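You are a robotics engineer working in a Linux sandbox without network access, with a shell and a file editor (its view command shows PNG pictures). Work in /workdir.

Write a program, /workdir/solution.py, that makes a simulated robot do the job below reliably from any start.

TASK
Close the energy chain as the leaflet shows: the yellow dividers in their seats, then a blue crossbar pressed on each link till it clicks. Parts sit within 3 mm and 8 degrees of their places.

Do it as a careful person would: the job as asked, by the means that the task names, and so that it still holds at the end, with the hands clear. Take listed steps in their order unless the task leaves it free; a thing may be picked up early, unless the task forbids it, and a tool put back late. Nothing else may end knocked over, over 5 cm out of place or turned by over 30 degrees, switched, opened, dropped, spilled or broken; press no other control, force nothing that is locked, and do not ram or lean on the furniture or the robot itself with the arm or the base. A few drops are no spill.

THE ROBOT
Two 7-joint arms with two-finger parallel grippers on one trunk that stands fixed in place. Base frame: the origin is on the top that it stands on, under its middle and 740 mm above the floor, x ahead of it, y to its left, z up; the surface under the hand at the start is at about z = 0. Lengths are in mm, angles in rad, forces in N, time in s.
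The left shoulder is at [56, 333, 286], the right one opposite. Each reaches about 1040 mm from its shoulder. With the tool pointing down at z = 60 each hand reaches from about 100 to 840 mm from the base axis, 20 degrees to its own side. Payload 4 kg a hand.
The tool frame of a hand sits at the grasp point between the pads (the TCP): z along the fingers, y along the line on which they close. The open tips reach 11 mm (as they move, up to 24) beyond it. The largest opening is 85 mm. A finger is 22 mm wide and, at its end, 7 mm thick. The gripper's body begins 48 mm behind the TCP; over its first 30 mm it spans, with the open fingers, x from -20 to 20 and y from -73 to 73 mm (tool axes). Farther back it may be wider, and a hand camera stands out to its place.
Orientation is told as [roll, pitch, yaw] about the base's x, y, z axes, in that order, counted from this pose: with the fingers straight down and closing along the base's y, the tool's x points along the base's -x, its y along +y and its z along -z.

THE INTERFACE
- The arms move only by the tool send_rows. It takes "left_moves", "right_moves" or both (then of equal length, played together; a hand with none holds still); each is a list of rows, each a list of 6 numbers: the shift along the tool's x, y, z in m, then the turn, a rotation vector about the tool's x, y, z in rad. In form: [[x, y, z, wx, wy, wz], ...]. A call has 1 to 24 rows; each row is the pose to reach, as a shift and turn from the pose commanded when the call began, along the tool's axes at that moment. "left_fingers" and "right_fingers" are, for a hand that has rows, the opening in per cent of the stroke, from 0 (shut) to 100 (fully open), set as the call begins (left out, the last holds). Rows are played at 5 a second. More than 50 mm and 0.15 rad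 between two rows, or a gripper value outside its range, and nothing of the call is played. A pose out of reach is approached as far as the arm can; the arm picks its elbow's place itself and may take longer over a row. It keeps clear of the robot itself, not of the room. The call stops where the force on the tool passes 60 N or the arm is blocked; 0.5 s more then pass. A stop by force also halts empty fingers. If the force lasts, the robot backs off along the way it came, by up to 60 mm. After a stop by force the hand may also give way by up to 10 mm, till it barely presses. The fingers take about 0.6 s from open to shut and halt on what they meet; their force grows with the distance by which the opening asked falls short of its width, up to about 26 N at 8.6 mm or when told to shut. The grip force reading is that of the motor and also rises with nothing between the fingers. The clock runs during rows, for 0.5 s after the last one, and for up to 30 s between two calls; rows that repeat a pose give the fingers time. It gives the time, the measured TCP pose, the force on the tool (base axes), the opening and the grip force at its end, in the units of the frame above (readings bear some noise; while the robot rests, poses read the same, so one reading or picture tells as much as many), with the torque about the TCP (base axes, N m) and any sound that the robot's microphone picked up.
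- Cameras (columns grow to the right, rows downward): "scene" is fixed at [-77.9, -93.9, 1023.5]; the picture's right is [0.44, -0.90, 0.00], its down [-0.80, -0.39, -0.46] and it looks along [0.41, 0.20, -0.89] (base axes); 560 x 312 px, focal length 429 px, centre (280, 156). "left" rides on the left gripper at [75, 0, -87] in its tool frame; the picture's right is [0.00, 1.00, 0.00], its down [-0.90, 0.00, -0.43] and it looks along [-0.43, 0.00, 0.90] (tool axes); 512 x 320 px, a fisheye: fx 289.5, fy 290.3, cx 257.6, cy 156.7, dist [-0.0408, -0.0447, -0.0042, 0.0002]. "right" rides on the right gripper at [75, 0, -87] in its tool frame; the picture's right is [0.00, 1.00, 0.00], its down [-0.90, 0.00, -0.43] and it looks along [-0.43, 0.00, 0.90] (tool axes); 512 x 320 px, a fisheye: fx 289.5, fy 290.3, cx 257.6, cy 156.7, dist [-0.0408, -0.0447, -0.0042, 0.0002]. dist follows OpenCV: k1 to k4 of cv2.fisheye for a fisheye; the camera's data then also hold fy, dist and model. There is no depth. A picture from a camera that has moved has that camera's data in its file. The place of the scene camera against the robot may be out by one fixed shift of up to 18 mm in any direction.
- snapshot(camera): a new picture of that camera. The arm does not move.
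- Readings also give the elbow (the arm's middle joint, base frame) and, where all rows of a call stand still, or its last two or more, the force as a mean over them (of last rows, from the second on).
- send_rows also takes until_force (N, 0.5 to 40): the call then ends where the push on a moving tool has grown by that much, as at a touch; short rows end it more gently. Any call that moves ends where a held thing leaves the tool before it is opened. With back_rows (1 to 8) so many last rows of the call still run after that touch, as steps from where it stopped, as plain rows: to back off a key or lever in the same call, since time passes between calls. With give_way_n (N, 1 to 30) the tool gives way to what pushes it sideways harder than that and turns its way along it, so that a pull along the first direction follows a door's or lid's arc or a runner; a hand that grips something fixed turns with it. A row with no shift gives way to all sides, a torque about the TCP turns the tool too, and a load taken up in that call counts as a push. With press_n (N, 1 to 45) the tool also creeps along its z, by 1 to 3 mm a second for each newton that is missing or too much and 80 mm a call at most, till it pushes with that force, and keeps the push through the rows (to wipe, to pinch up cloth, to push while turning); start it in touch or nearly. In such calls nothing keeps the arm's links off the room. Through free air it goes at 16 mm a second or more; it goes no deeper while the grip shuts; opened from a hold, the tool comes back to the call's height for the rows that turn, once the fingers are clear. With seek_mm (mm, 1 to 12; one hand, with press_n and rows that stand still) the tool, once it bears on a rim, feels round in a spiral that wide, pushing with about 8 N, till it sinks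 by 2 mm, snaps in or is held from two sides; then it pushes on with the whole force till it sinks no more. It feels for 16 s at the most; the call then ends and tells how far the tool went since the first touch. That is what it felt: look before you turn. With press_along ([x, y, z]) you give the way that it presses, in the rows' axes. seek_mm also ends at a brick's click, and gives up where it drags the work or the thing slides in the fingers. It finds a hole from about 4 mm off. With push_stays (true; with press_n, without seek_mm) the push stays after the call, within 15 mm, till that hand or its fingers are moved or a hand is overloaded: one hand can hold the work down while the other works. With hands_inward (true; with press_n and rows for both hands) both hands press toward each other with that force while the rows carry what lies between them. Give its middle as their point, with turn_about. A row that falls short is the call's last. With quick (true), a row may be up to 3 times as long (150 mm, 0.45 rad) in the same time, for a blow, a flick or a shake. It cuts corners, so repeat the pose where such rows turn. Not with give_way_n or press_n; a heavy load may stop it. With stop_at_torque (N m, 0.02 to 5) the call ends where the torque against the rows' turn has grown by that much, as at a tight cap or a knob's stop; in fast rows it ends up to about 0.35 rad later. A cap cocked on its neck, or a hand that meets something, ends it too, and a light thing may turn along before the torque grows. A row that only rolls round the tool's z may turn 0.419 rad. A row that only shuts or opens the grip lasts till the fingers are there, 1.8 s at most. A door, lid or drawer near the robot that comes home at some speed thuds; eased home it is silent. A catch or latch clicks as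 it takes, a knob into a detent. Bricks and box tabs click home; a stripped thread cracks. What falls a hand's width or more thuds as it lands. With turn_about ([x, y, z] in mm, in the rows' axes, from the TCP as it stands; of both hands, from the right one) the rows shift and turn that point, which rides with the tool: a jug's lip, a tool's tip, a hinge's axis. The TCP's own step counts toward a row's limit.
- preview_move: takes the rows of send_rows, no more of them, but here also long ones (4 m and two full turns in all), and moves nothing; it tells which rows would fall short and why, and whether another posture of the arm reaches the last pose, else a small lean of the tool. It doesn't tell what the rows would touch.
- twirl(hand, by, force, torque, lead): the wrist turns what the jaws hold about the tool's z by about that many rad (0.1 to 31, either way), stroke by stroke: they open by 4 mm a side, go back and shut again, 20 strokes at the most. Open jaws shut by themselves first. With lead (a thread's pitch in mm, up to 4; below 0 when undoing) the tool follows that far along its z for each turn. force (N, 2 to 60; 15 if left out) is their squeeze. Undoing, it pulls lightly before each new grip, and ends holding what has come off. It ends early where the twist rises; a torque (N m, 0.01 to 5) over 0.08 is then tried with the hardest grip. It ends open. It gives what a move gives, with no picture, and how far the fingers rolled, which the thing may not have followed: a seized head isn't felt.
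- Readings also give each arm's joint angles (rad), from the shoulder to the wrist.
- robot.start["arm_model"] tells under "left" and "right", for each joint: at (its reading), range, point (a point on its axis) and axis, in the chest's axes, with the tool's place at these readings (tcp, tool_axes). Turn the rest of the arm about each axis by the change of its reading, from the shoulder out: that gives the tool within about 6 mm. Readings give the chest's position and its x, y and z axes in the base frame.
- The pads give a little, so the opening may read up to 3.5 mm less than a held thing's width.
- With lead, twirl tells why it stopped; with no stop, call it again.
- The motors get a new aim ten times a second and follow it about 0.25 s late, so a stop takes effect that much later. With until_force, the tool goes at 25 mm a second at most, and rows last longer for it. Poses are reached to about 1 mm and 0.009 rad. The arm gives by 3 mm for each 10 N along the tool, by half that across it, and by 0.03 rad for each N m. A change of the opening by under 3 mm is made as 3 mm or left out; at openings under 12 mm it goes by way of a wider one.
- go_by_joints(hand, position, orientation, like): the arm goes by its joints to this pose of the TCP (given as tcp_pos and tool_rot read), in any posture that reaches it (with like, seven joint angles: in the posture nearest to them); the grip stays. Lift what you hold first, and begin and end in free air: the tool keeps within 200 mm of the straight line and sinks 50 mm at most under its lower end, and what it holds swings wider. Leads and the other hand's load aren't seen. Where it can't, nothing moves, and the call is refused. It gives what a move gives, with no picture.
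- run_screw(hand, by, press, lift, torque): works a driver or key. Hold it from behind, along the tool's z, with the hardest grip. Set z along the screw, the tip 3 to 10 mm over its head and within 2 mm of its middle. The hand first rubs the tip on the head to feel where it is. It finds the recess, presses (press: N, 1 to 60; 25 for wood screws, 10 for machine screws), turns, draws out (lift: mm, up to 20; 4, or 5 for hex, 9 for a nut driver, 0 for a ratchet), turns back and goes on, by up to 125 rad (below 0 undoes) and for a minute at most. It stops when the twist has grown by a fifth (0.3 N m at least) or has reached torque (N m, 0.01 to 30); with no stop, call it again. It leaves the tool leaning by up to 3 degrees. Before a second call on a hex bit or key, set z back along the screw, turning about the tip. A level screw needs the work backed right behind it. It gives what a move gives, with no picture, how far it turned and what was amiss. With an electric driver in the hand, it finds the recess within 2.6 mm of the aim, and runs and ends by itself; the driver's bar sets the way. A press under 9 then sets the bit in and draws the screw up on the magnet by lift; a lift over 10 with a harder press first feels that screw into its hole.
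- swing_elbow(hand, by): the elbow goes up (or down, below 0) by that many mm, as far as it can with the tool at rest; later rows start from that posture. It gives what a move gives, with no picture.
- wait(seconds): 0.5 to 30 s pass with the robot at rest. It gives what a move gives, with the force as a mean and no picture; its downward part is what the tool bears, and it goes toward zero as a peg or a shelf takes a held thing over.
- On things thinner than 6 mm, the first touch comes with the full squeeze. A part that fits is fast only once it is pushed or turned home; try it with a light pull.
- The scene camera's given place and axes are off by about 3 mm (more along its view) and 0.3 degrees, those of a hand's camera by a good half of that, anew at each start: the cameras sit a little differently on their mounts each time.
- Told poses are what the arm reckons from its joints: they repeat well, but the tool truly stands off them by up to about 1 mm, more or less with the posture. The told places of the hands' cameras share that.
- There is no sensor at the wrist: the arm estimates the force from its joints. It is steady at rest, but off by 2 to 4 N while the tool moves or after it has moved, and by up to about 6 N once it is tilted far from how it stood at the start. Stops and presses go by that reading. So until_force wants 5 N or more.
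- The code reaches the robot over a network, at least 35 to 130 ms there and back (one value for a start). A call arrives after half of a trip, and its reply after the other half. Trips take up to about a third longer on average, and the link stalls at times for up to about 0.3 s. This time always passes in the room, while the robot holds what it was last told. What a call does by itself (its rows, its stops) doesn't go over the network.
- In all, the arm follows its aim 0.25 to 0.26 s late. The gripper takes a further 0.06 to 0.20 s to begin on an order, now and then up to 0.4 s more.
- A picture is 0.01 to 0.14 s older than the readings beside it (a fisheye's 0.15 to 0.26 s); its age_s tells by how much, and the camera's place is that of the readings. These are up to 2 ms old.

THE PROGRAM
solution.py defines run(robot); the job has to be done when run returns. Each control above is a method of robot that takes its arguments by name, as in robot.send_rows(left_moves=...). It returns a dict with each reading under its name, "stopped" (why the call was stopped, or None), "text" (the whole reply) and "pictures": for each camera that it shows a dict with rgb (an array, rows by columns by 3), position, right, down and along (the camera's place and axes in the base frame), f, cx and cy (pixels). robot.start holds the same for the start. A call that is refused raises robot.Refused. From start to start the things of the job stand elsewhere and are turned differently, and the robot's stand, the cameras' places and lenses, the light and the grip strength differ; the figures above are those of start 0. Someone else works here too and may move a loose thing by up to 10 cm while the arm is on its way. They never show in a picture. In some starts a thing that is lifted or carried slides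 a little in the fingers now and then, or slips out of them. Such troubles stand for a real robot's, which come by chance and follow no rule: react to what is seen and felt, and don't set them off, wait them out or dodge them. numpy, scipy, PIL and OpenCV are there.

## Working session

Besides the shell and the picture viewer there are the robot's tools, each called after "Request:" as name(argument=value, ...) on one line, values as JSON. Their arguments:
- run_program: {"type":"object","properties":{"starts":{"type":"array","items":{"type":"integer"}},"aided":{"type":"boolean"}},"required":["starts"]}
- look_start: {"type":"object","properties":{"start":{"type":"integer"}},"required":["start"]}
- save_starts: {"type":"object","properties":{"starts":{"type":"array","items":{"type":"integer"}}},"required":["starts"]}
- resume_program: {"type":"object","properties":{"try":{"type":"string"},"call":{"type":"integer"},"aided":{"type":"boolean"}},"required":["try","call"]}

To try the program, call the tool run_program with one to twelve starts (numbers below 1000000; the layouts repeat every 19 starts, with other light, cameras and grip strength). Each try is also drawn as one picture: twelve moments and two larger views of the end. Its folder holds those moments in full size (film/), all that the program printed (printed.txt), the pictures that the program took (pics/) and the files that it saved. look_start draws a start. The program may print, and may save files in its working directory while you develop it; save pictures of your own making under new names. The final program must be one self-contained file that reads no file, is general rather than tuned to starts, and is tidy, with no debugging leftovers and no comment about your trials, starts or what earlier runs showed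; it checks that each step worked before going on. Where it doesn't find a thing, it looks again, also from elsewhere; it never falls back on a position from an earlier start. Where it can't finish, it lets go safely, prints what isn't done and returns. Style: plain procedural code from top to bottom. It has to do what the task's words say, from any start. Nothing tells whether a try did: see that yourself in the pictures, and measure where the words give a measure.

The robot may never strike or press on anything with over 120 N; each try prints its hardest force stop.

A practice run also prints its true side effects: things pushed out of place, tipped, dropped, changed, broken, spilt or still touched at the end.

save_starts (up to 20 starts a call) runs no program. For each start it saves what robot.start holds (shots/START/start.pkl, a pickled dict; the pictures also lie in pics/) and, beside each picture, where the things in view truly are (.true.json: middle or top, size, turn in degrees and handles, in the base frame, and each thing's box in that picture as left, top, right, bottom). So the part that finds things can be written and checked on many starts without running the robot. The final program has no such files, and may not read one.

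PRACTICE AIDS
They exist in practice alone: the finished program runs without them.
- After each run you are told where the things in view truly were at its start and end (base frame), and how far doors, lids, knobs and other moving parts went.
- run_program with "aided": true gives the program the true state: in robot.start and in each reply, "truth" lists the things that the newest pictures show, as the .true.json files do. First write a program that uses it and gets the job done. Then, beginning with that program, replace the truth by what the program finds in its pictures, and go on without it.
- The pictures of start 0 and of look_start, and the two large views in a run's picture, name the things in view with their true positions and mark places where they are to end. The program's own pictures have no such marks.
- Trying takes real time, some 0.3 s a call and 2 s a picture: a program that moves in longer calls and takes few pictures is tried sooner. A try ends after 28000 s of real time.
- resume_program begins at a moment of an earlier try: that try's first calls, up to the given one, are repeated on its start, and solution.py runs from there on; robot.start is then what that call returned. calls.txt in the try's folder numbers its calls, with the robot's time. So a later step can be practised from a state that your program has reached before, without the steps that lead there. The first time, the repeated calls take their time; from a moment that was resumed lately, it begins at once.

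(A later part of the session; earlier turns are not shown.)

View /workdir/v/a.png

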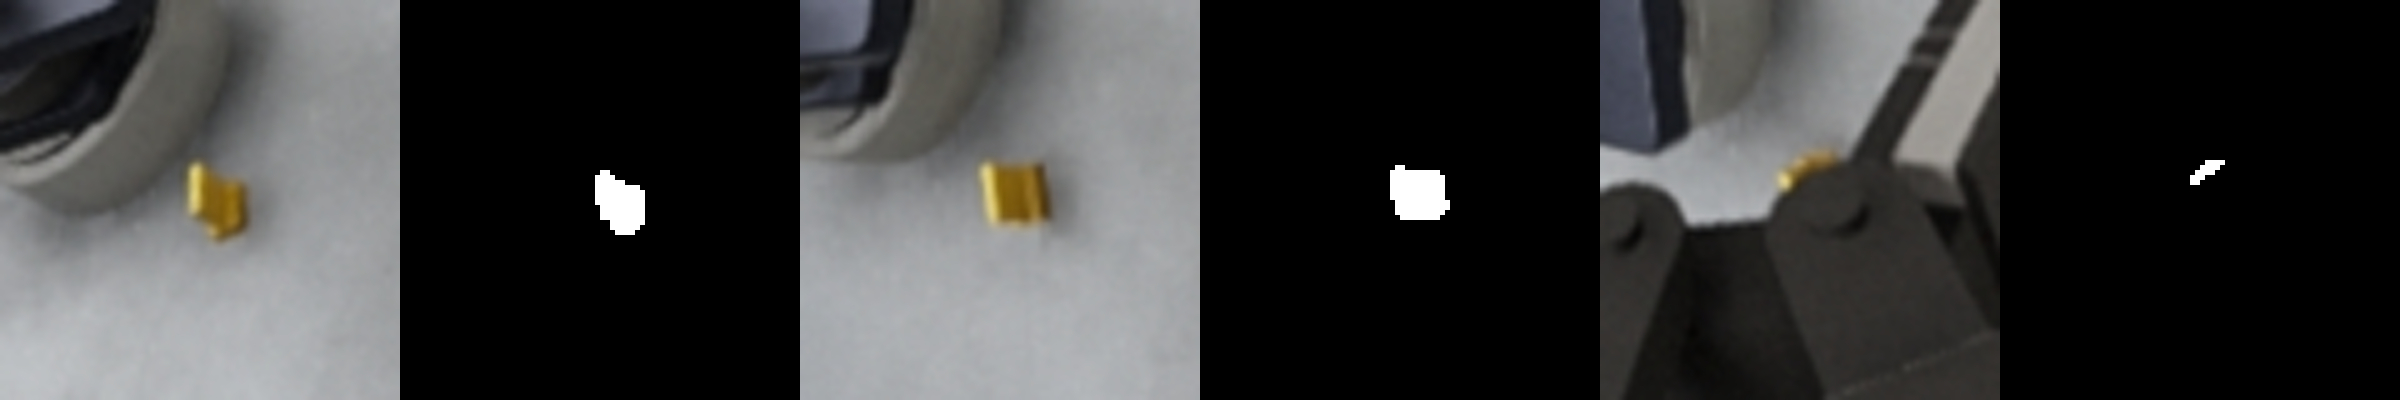

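```bash
cd /workdir && wc -l src/*.py && cat src/a_head.py
```

```text
  485 src/a_head.py
  160 src/b_move.py
  336 src/c_job.py
   27 src/d_run.py
   38 src/dbg.py
   88 src/t_first.py
   17 src/t_survey.py
 1151 total
"""Close the energy chain: six dividers into their seats, then a crossbar on each of the six links.

Lengths are in mm, angles in rad. A pose is (x, y, z, roll, pitch, yaw), a frame its 4 x 4 matrix.
Hand frame: origin at the TCP, x away from the camera, y along the closing line, z up to the wrist.
Chain frame: origin on the table under its middle, x toward the orange cable, y toward link 1.
Part frame: origin under the standing part, x along its long side, z up.
"""
import itertools
from types import SimpleNamespace

import cv2
import numpy as np
from numpy.linalg import inv, norm
from scipy.ndimage import map_coordinates
from scipy.optimize import linear_sum_assignment
from scipy.spatial.transform import Rotation

# The robot
HANDS = ('right', 'left')
SIDE = {'right': -1, 'left': 1}
SHOULDER = {hand: np.array([60.0, 330.0 * SIDE[hand], 286.0]) for hand in HANDS}
WRIST = 309.5               # from the TCP up to the wrist's joint
TIP = 24.5                  # from the TCP down to the tips of nearly shut fingers
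CAMERA = np.array([-75.0, 0.0, 87.0])
TOOL_AXES = np.diag([-1.0, 1.0, -1.0, 1.0])
PARKED = {'right': (380, -400, 330, 0, 0, -1.0), 'left': (165, 715, 330, 0, 0, 2.3)}

# The chain
LINKS = (2.5 - np.arange(6)) * 55.0
SEAT_X, PLATE_Z, FLOOR_Z, RIM_Z, BAR_Z, WALL_Z = 12.8, 5.8, 12.1, 20.4, 35.5, 49.4
CABLES = ((28.7, 18.2, 4.6), (0.0, 21.1, 3.7), (-28.7, 18.2, 4.6))      # x, z, radius
CHAIN_BOXES = np.array([[(-61, -196, 0), (61, 196, PLATE_Z)], [(35.9, -182, 0), (45.9, 182, 50)],
                        [(-45.9, -182, 0), (-35.9, 182, 50)], [(-46, 170, 0), (46, 182, 50)],
                        [(-46, -182, 0), (46, -170, 50)]])
SEATS = {                   # in the leaflet's order
    'divider': [(x, y, FLOOR_Z, 0, 0, np.pi / 2) for y in LINKS[::2] for x in (SEAT_X, -SEAT_X)],
    'crossbar': [(0, y, BAR_Z, 0, 0, 0) for y in LINKS],
}

# The parts, as boxes from their lowest to their highest corner
SHAPE = {
    'divider': np.array([[[-9, -6, 0], [9, 6, 8]], [[-9, -2, 0], [9, 2, 29]]], float),
    'crossbar': np.array([[[-42, -10, 9.5], [42, 10, 14.5]], [[-42, -10, 0], [-37, 10, 14.5]],
                          [[37, -10, 0], [42, 10, 14.5]]], float),
}
SEATED = {                  # what shows of them in their seats
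    'divider': np.array([[[-9, -6, 6], [9, 6, 8]], [[-9, -2, 6], [9, 2, 29]]], float),
    'crossbar': np.array([[[-42, -10, 12], [42, 10, 14.5]], [[-36, -10, 9.5], [36, 10, 14.5]]], float),
}
HUE = {'divider': (35, 62), 'crossbar': (205, 238)}
SATURATION = {'divider': 0.5, 'crossbar': 0.2}
GRIP_Z = {'divider': 17.0, 'crossbar': 7.0}                 # the fingertips above the part's underside
THICKNESS = {'divider': 4.0, 'crossbar': 20.0}              # between the fingers
OPEN = {'divider': 20.0, 'crossbar': 34.0}                  # the opening to take a part
LET_GO = {'divider': 13.0, 'crossbar': 29.0}
GAP = {'divider': 18.0, 'crossbar': 22.0}                   # over its seat, for the last look
HOVER = 45.0
LEANS = (0, 0.15, -0.15, 0.3, -0.3, 0.45, -0.45, 0.6, -0.6)
RESTS = {                   # roll, pitch and height of the part's origin for each way it can rest
    'divider': {'standing': (0, 0, 0), 'flat': (1.76, 0, 7.4), 'on edge': (0, np.pi / 2, 9)},
    'crossbar': {'standing': (0, 0, 0), 'on edge': (np.pi / 2, 0, 10), 'upturned': (np.pi, 0, 14.5)},
}

job = SimpleNamespace()     # the robot, its last readings and all that is known of the table


# ---------------------------------------------------------------- geometry

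def frame(pose):
    """The frame of a pose, or the frames of an array of poses."""
    pose = np.asarray(pose, float)
    out = np.zeros(pose.shape[:-1] + (4, 4))
    turns = Rotation.from_euler('xyz', pose[..., 3:].reshape(-1, 3)).as_matrix()
    out[..., :3, :3] = turns.reshape(pose.shape[:-1] + (3, 3))
    out[..., :3, 3] = pose[..., :3]
    out[..., 3, 3] = 1
    return out


def pose_of(matrix, near_yaw=0.0):
    """The pose of a frame, with the yaw that lies nearest to near_yaw."""
    pose = np.r_[matrix[:3, 3], Rotation.from_matrix(matrix[:3, :3]).as_euler('xyz')]
    pose[5] = near_yaw + wrap(pose[5] - near_yaw)
    return pose


def wrap(angle, period=2 * np.pi):
    return (angle + period / 2) % period - period / 2


def shift(x=0.0, y=0.0, z=0.0):
    return frame([x, y, z, 0, 0, 0])


def turn(roll=0.0, pitch=0.0, yaw=0.0):
    return frame([0, 0, 0, roll, pitch, yaw])


def apply(matrix, points):
    return np.asarray(points, float) @ np.swapaxes(matrix[..., :3, :3], -1, -2) + (
        matrix[..., None, :3, 3] if matrix.ndim > 2 else matrix[:3, 3])


def angle_between(a, b):
    return norm(Rotation.from_matrix(a[:3, :3].T @ b[:3, :3]).as_rotvec())


def corners(boxes):
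    pick = np.array(list(itertools.product((False, True), repeat=3)))
    return np.where(pick, boxes[:, None, 1], boxes[:, None, 0]).reshape(-1, 3)


def box_distance(points, boxes):
    """Signed distance of each point from the nearest of the boxes."""
    boxes = np.asarray(boxes, float)
    over = np.maximum(boxes[:, 0] - points[..., None, :], points[..., None, :] - boxes[:, 1])
    return (norm(np.maximum(over, 0), axis=-1) + np.minimum(over.max(-1), 0)).min(-1)


def hidden(points, eye, boxes):
    """Whether one of the boxes lies between each point and the eye."""
    boxes = np.asarray(boxes, float)
    way = (eye - points)[:, None] + 1e-9
    a, b = (boxes[:, 0] - points[:, None]) / way, (boxes[:, 1] - points[:, None]) / way
    enter, leave = np.minimum(a, b).max(2), np.maximum(a, b).min(2)
    return ((leave > enter) & (enter > 0.004) & (enter < 1)).any(1)


# ---------------------------------------------------------------- pictures

def take_picture(hand):
    """A new picture of a hand's camera, with its colours balanced on the grey things in it."""
    shot = job.robot.snapshot(camera=hand)['pictures'][hand]
    return prepare(shot, hand, frame(hand_pose(hand)), job.now[hand + '_gripper_width'])


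def prepare(shot, hand, hand_frame, opening):
    rgb = shot['rgb'].astype(np.float32) + 4
    sample = rgb[::4, ::4].reshape(-1, 3)
    sample = sample[(sample.min(1) > 50) & (sample.max(1) < 250)]
    casts, cast = np.log(sample[:, [0, 2]] / sample[:, [1]]), np.zeros(2)
    for width in (0.25, 0.15, 0.1):
        grey = np.abs(casts - cast).max(1) < width
        cast = np.median(casts[grey], 0) if grey.any() else cast
    rgb /= np.exp([cast[0], 0, cast[1]]).astype(np.float32)
    smooth = cv2.GaussianBlur(rgb, (0, 0), 0.6)
    told = np.eye(4)
    told[:3] = np.column_stack([shot['right'], shot['down'], shot['along'], shot['position']])
    return SimpleNamespace(
        hand=hand, hand_frame=hand_frame, opening=opening, told=told, eye=told @ frame(job.beliefs[hand][4:]),
        focal=np.array([shot['f'], shot['fy']]), centre=np.array([shot['cx'], shot['cy']]),
        lens=np.r_[np.asarray(shot['dist'])[::-1], 1], grey=smooth.mean(2),
        yellowness=smooth[..., :2].mean(2) - smooth[..., 2], hsv=cv2.cvtColor(smooth, cv2.COLOR_RGB2HSV))


def chain_frame(hand=None):
    """Where the chain lies as an arm reckons it; by default the arm that is at work."""
    x, y, z, yaw = job.beliefs[hand or job.hand][:4]
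    return frame([x, y, z, 0, 0, yaw])


def eye_of(pic):
    """The frame of a picture's camera: the told one, and how far its mount is known to stand off that."""
    return pic.told @ frame(job.beliefs[pic.hand][4:])


def project(pic, points, eye=None):
    """The pixels of points through the fisheye lens."""
    seen = apply(inv(pic.eye if eye is None else eye), points)
    radius = norm(seen[..., :2], axis=-1) + 1e-9
    angle = np.minimum(np.arctan2(radius, seen[..., 2]), 1.3)
    return pic.centre + pic.focal * seen[..., :2] * (angle * np.polyval(pic.lens, angle ** 2) / radius)[..., None]


def rays(pic, pixels):
    """The directions, in the base frame, in which these pixels look."""
    flat = (np.asarray(pixels, float) - pic.centre) / pic.focal
    radius = norm(flat, axis=-1, keepdims=True) + 1e-9
    angle = radius
    for _ in range(8):
        angle = radius / np.polyval(pic.lens, np.minimum(angle, 1.3) ** 2)
    return np.concatenate([flat * np.sin(angle) / radius, np.cos(angle)], -1) @ pic.eye[:3, :3].T


def behind_hand(pic, points, margin=1.5):
    """Whether the camera's own fingers may hide these points."""
    half = pic.opening / 2
    tip = TIP - 13.5 * (pic.opening / 85) ** 3
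    one = np.array([[[-11, half, -tip], [11, half + 7, 40]], [[-11, half + 7, 6 - tip], [11, half + 14, 40]],
                    [[-18, half + 1, 36 - tip], [20, 75, 70]]]) + [[-margin], [margin]]
    other = (one * [1, -1, 1])[:, [0, 1]]
    other[:, :, 1] = other[:, ::-1, 1]
    to_hand = inv(pic.hand_frame)
    return hidden(apply(to_hand, points), apply(to_hand, pic.eye[:3, 3]), np.r_[one, other])


def in_picture(pic, pixels, margin=4):
    rows, columns = pic.grey.shape
    inside = ((pixels >= margin) & (pixels < np.array([columns, rows]) - 1 - margin)).all(-1)
    return inside & (norm((pixels - pic.centre) / pic.focal, axis=-1) < 0.88)


def colour_mask(pic, hues, saturation):
    hue, sat, value = np.moveaxis(pic.hsv, 2, 0)
    return ((hue > hues[0]) & (hue < hues[1]) & (sat > saturation) & (sat * value > 18)).astype(np.uint8)


def sample(image, pixels):
    return map_coordinates(image, [pixels[..., 1], pixels[..., 0]], order=1, mode='nearest')


def snap_to_edges(image, pixels, normals, reach):
    """Moves pixels along their normals to where the image rises most steeply; gives that rise too."""
    steps = np.arange(-reach - 1, reach + 1.01, 0.25)
    lines = pixels[:, None] + steps[:, None] * normals[:, None]
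    along = (normals[:, ::-1] * [1, -1])[:, None]
    profile = sum(sample(image, lines + k * along) for k in (-1, 0, 1)) / 3
    rise = (profile[:, 8:] - profile[:, :-8] + profile[:, 6:-2] - profile[:, 2:-6]) / 3
    best = rise.argmax(1)
    inner = np.clip(best, 1, rise.shape[1] - 2)
    before, peak, after = (rise[np.arange(len(best)), inner + k] for k in (-1, 0, 1))
    offset = steps[inner + 4] + 0.25 * np.clip((after - before) / (4 * peak - 2 * before - 2 * after + 1e-6), -1, 1)
    return pixels + offset[:, None] * normals, np.where(best == inner, peak, 0)


def top_view(pic, image, grid):
    """An image of the picture as it falls on a grid of points; NaN where they aren't seen."""
    pixels = project(pic, grid)
    seen = in_picture(pic, pixels) & ~behind_hand(pic, grid.reshape(-1, 3)).reshape(grid.shape[:2])
    return np.where(seen, sample(image.astype(np.float32), pixels), np.nan)


def table_grid(height):
    x, y = np.meshgrid(np.arange(0, 720, 3.0), np.arange(-600, 950, 3.0), indexing='ij')
    return np.dstack([x, y, np.full_like(x, height)])


# ---------------------------------------------------------------- seeing the chain and the leaflets

def chain_edges(eye):
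    """Points on the chain's edges that an eye can see, with their directions and their brighter sides."""
    edges = []

    def add(start, end, bright):
        for share in (0.125, 0.375, 0.625, 0.875):
            edges.append((np.add(start, np.subtract(end, start) * share), np.subtract(end, start), bright))

    for link, y in enumerate(LINKS):
        for side, end in itertools.product((-1, 1), repeat=2):
            facing = (eye[1] - y) * end - 14
            if facing > 0 or facing > -20 or link % 2:
                z = PLATE_Z if facing > 0 else FLOOR_Z
                add((7 * side, y + 13.9 * end, z), (20 * side, y + 13.9 * end, z), (0, end, 0))
            add((37 * side, y + 11.9 * end, WALL_Z), (42 * side, y + 11.9 * end, WALL_Z), (0, end, 0))
            if abs(y + 23 * end) < 155:
                add((37 * side, y + 23.1 * end, WALL_Z), (44 * side, y + 23.1 * end, WALL_Z), (0, -end, 0))
            if eye[0] * side < 45:
                add((45.9 * side, y + 13 * end, WALL_Z), (45.9 * side, y + 22 * end, WALL_Z), (side, 0, 0))
            bright = -side if eye[0] * side > 36 else side
            add((35.9 * side, y + 13 * end, WALL_Z), (35.9 * side, y + 22 * end, WALL_Z), (bright, 0, 0))
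            if link % 2 == 0:
                x = SEAT_X * side
                add((x - 4, y + 10.4 * end, RIM_Z), (x + 4, y + 10.4 * end, RIM_Z), (0, end, 0))
                add((x + 6.6 * end, y - 6, RIM_Z), (x + 6.6 * end, y + 6, RIM_Z), (end, 0, 0))
        for (x, z, radius), side in itertools.product(CABLES if link % 2 else (), (-1, 1)):
            out = np.array([eye[2] - z, 0, x - eye[0]]) * side / np.hypot(eye[2] - z, x - eye[0])
            add(radius * out + (x, y - 9, z), radius * out + (x, y + 9, z), -out)
    points, directions, brights = (np.array(column, float) for column in zip(*edges))
    solids = [[(35.8, -165, 0), (45.2, 165, WALL_Z - 0.4)], [(-45.2, -165, 0), (-35.8, 165, WALL_Z - 0.4)],
              [(-45, 170, 0), (45, 182, 42)], [(-45, -182, 0), (45, -170, 42)]]
    solids += [[(x - r, -170, z - 0.6 * r), (x + r, 170, z + 0.6 * r)] for x, z, r in CABLES]
    seen = ~hidden(points, eye, solids)
    return points[seen], directions[seen], brights[seen]


def fit_chain(pic):
    """Fits the chain's edges to a picture, and so refines the chain's place and the camera's mount.

    Gives the chain's frame as it stands against the hand in this picture, or None if it doesn't fit.
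    """
    def chain_seen(values):
        slack = pic.hand_frame @ frame(values[10:]) @ inv(pic.hand_frame)
        return slack @ frame([*values[:3], 0, 0, values[3]])

    def pixels_of(values, points):
        return project(pic, apply(chain_seen(values), points), pic.told @ frame(values[4:10]))

    prior = np.r_[job.beliefs[pic.hand], np.zeros(6)]
    prior_weight = np.diag(np.r_[np.zeros(10), np.repeat([0.4, 0.0015], 3) ** -2])
    prior_weight[:10, :10] = inv(job.doubt[pic.hand])
    nudges = np.diag(np.r_[1, 1, 1, 0.01, np.tile(np.repeat([1, 0.01], 3), 2)] * 0.01)
    coloured = cv2.dilate(sum(colour_mask(pic, HUE[kind], SATURATION[kind]) for kind in SHAPE), np.ones((7, 7)))
    points, directions, brights = chain_edges(apply(inv(chain_seen(prior)), pic.eye[:3, 3]))
    pixels = pixels_of(prior, points)
    usable = (in_picture(pic, pixels, 8) & (sample(coloured, pixels) == 0)
              & ~behind_hand(pic, apply(chain_seen(prior), points), 3))
    if usable.sum() < 20:
        return None
    points, directions, brights = points[usable], directions[usable], brights[usable]
    values = prior.copy()
    for reach in (5, 4, 3, 2, 1.5, 1.5):
        pixels = pixels_of(values, points)
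        normals = (pixels_of(values, points + 0.01 * directions) - pixels)[:, ::-1] * [1, -1]
        normals *= np.sign((normals * (pixels_of(values, points + 0.1 * brights) - pixels)).sum(1))[:, None]
        normals /= norm(normals, axis=1, keepdims=True) + 1e-12
        found, rise = snap_to_edges(pic.grey, pixels, normals, reach)
        errors = ((pixels - found) * normals).sum(1)
        slopes = np.column_stack([((pixels_of(values + nudge, points) - pixels) * normals).sum(1) / nudge.sum()
                                  for nudge in nudges])
        step = np.zeros(16)
        for _ in range(6):
            left = errors + slopes @ step
            weights = (rise > 2.5) * np.minimum(rise / 15, 1) ** 2 / (1 + (left / (0.25 * reach)) ** 2)
            weight = slopes.T @ (slopes * weights[:, None]) + prior_weight
            step = -np.linalg.solve(weight, slopes.T @ (weights * errors) + prior_weight @ (values - prior))
        values += step
    pic.agreement = np.mean((rise > 2.5) & (np.abs(left) < 0.7))
    if pic.agreement < 0.55:
        return None
    job.beliefs[pic.hand], job.doubt[pic.hand] = values[:10], inv(weight)[:10, :10]
    pic.eye = eye_of(pic)
    return chain_seen(values)


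def believe(chain):
    """Starts both arms' beliefs anew: the chain's x, y, z and yaw, then the pose of the camera on its mount."""
    job.beliefs = {hand: np.r_[chain, np.zeros(6)] for hand in HANDS}
    job.doubt = {hand: np.diag(np.r_[5, 5, 0.4, 0.02, np.repeat([1.2, 0.003], 3)] ** 2) for hand in HANDS}


def find_chain(pics):
    """Finds the orange cable in top views of the pictures, then fits the chain round it."""
    grid = table_grid(CABLES[0][1])
    orange = np.max([np.nan_to_num(top_view(pic, colour_mask(pic, (12, 31), 0.55), grid)) for pic in pics], 0)
    joined = cv2.dilate((orange > 0.5).astype(np.uint8), np.ones((3, 3)))
    count, labels = cv2.connectedComponents(joined)
    for label in range(1, count):
        spots = grid[(labels == label) & (orange > 0.5)][:, :2]
        if len(spots) < 120:
            continue
        middle = spots.mean(0)
        along, across = np.linalg.svd(spots - middle, full_matrices=False)[2]
        reach = (spots - middle) @ along
        if abs(np.ptp(reach) - 340) > 35 or np.std((spots - middle) @ across) > 7:
            continue
        middle += along * (reach.min() + reach.max()) / 2
        along *= np.sign(along[1])
        for way, offset in itertools.product((along, -along), (0, -7, 7, -14, 14)):
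            yaw = np.arctan2(-way[0], way[1])
            centre = apply(frame([*middle, 0, 0, 0, yaw]), (-CABLES[0][0], offset, 0))
            believe(np.r_[centre, yaw])
            nearest = min(pics, key=lambda pic: norm(project(pic, centre) - pic.centre))
            if fit_chain(nearest) is not None:
                believe(job.beliefs[nearest.hand][:4])
                for pic in pics:
                    fit_chain(pic)
                return True
    return False


def find_leaflets(pics):
    """The frames of the leaflets' lower edges: straight steps from the table to white card."""
    grid = table_grid(0)
    rises, seen = np.zeros(grid.shape[:2]), np.zeros(grid.shape[:2])
    for pic in pics:
        light = np.log(top_view(pic, pic.hsv[..., 2] * (1 - pic.hsv[..., 1]) + 30, grid))
        ahead = np.minimum(np.roll(light, -2, 0), np.roll(light, -3, 0))
        behind = np.maximum(np.roll(light, 2, 0), np.roll(light, 4, 0))
        rise = np.clip((ahead - behind) / 0.15, -0.2, 1)
        rises += np.nan_to_num(rise)
        seen += np.isfinite(rise)
    edge = np.where(seen > 0, rises / np.maximum(seen, 1) - 0.35, 0).astype(np.float32)
    edge[apply(inv(chain_frame()), grid)[..., 0] < 100] = 0
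    leaflets = []
    for _ in range(3):
        tries = []
        for yaw in np.arange(-0.3, 0.301, 0.01):
            line = np.zeros((45, 141), np.float32)
            line[np.round(22 - np.sin(yaw) * np.arange(-70, 71)).astype(int), np.arange(141)] = 1 / 141
            score = cv2.filter2D(edge, -1, line, borderType=cv2.BORDER_CONSTANT)
            tries.append((score.max(), *grid.reshape(-1, 3)[score.argmax()], 0, 0, yaw))
        score, *pose = max(tries)
        if score > 0.12:
            leaflets.append(frame(pose))
            edge[np.abs(apply(inv(leaflets[-1]), grid)[..., 1]) < 240] = 0
    return leaflets


# ---------------------------------------------------------------- seeing the parts

def outline_gap(boxes, frames, pic, directions):
    """How many pixels each ray passes outside a part's outline, for each of the part's frames."""
    half = (boxes[:, 1] - boxes[:, 0]) / 2
    back = inv(frames)
    eye = apply(back, pic.eye[None, :3, 3]) - boxes.mean(1)
    signs = np.array([np.roll((0, a, b), axis) for axis in range(3) for a in (-1, 1) for b in (-1, 1)])
    on_outline = (signs * eye[:, :, None] > half[:, None]).sum(-1) == 1
    normals = np.cross(signs * half[:, None] - eye[:, :, None], signs == 0)
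    normals *= np.sign((normals * eye[:, :, None]).sum(-1, keepdims=True)) / norm(normals, axis=-1, keepdims=True)
    gaps = normals @ (back[:, None, :3, :3] @ directions.T)
    return np.where(on_outline[..., None], gaps, -1).max(2).min(1) * pic.focal[0]


def find_blobs(pic, kind):
    """The patches of a part's colour: their masks, and the rays through the free part of their outlines."""
    mask = cv2.morphologyEx(colour_mask(pic, HUE[kind], SATURATION[kind]), cv2.MORPH_CLOSE, np.ones((2, 2)))
    colour = pic.yellowness if kind == 'divider' else -pic.yellowness
    blobs = []
    for outline in cv2.findContours(mask, cv2.RETR_EXTERNAL, cv2.CHAIN_APPROX_NONE)[0]:
        if cv2.contourArea(outline) < 15:
            continue
        filled = cv2.drawContours(np.zeros_like(mask), [outline], 0, 1, -1)
        pixels = outline[:, 0].astype(float)
        inward = (np.roll(pixels, -2, 0) - np.roll(pixels, 2, 0))[:, ::-1] * [1, -1]
        inward /= norm(inward, axis=1, keepdims=True) + 1e-9
        pixels, rise = snap_to_edges(colour, pixels - 0.5 * inward, inward, 1.75)
        directions = rays(pic, pixels)
        free = in_picture(pic, pixels, 2) & ~behind_hand(pic, pic.eye[:3, 3] + 400 * directions)
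        directions = directions[free & (rise > 3)]
        if len(directions) >= 10:
            blobs.append(SimpleNamespace(mask=filled, middle=rays(pic, outline[:, 0].mean(0)), whole=free.all(),
                                         outline=directions[::1 + len(directions) // 120]))
    return blobs


def fit_outline(boxes, pic, outline, base, poses, spread, rounds=10):
    """Moves the frames base @ frame(pose) till the part's outline meets the rays.

    spread tells how far each of a pose's six numbers may stray. Gives the best frame and its misfit.
    """
    first = np.array(poses, float).reshape(-1, 6)
    free = np.flatnonzero(spread)
    stiffness = np.diag((0.5 / np.asarray(spread, float)[free]) ** 2)
    nudges = np.r_[np.zeros((1, 6)), np.diag(np.repeat([0.02, 0.001], 3))[free]]
    poses = first.copy()
    for scale in np.geomspace(6, 0.6, rounds):
        frames = base @ frame(poses[:, None] + nudges).reshape(-1, 4, 4)
        gaps = outline_gap(boxes, frames, pic, outline).reshape(len(poses), len(nudges), -1)
        slopes = (gaps[:, 1:] - gaps[:, :1]) / nudges[1:].sum(1)[:, None]
        weighted = slopes / (1 + (gaps[:, :1] / scale) ** 2)
        pull = weighted @ gaps[:, 0, :, None] + stiffness @ (poses - first)[:, free, None]
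        step = np.linalg.solve(weighted @ np.swapaxes(slopes, 1, 2) + stiffness, pull)[..., 0]
        poses[:, free] -= np.clip(step, -np.repeat([10, 0.3], 3)[free], np.repeat([10, 0.3], 3)[free])
    frames = base @ frame(poses)
    misfits = np.minimum(np.abs(outline_gap(boxes, frames, pic, outline)), 4).mean(1)
    return frames[misfits.argmin()], misfits.min()


def overlap(boxes, pic, part_frame, mask):
    """The share that a part's expected picture and a mask have in common, where fingers hide neither."""
    spots = np.r_[project(pic, apply(part_frame, corners(boxes))), np.argwhere(mask)[:, ::-1]]
    low = np.maximum(spots.min(0) - 1, 0).astype(int)
    high = np.minimum(spots.max(0) + 2, mask.shape[::-1]).astype(int)
    if (high <= low).any():
        return 0.0
    pixels = np.mgrid[low[0]:high[0], low[1]:high[1]].reshape(2, -1).T
    directions = rays(pic, pixels)
    free = ~behind_hand(pic, pic.eye[:3, 3] + 400 * directions)
    expected = outline_gap(boxes, part_frame[None], pic, directions)[0] < 0
    seen = mask[pixels[:, 1], pixels[:, 0]] > 0
    return (expected & seen & free).sum() / max(((expected | seen) & free).sum(), 1)


def find_loose_parts(pic, kind, near=None, radius=np.inf):
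    """The parts of a kind that the picture shows resting on the table."""
    parts, eye = [], pic.eye[:3, 3]
    middle = corners(SHAPE[kind]).mean(0)
    for blob in find_blobs(pic, kind):
        if blob.middle[2] > -0.4:
            continue
        distance = (middle[2] - eye[2]) / blob.middle[2]
        spot = eye + blob.middle * distance
        size = np.sqrt(blob.mask.sum()) * distance / pic.focal[0] / {'divider': 20, 'crossbar': 44}[kind]
        if not 0.55 < size < 1.5 or (near is not None and norm(spot[:2] - near[:2]) > radius):
            continue
        fits = []
        for rest, (roll, pitch, height) in RESTS[kind].items():
            yaws = np.arange(0, np.pi if rest == 'standing' else 2 * np.pi, np.pi / 6)
            poses = np.array([[0, 0, height + job.beliefs[pic.hand][2], roll, pitch, yaw] for yaw in yaws])
            poses[:, :2] = spot[:2] - apply(frame(poses), middle[None])[:, 0, :2]
            found, misfit = fit_outline(SHAPE[kind], pic, blob.outline, np.eye(4), poses, (50, 50, 0, 0, 0, 3))
            fits.append(SimpleNamespace(kind=kind, rest=rest, frame=found, misfit=misfit, whole=blob.whole,
                                        distance=distance, overlap=overlap(SHAPE[kind], pic, found, blob.mask)))
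        parts.append(min(fits, key=lambda fit: fit.misfit - fit.overlap - 0.1 * (fit.rest == 'standing')))
    return parts
```

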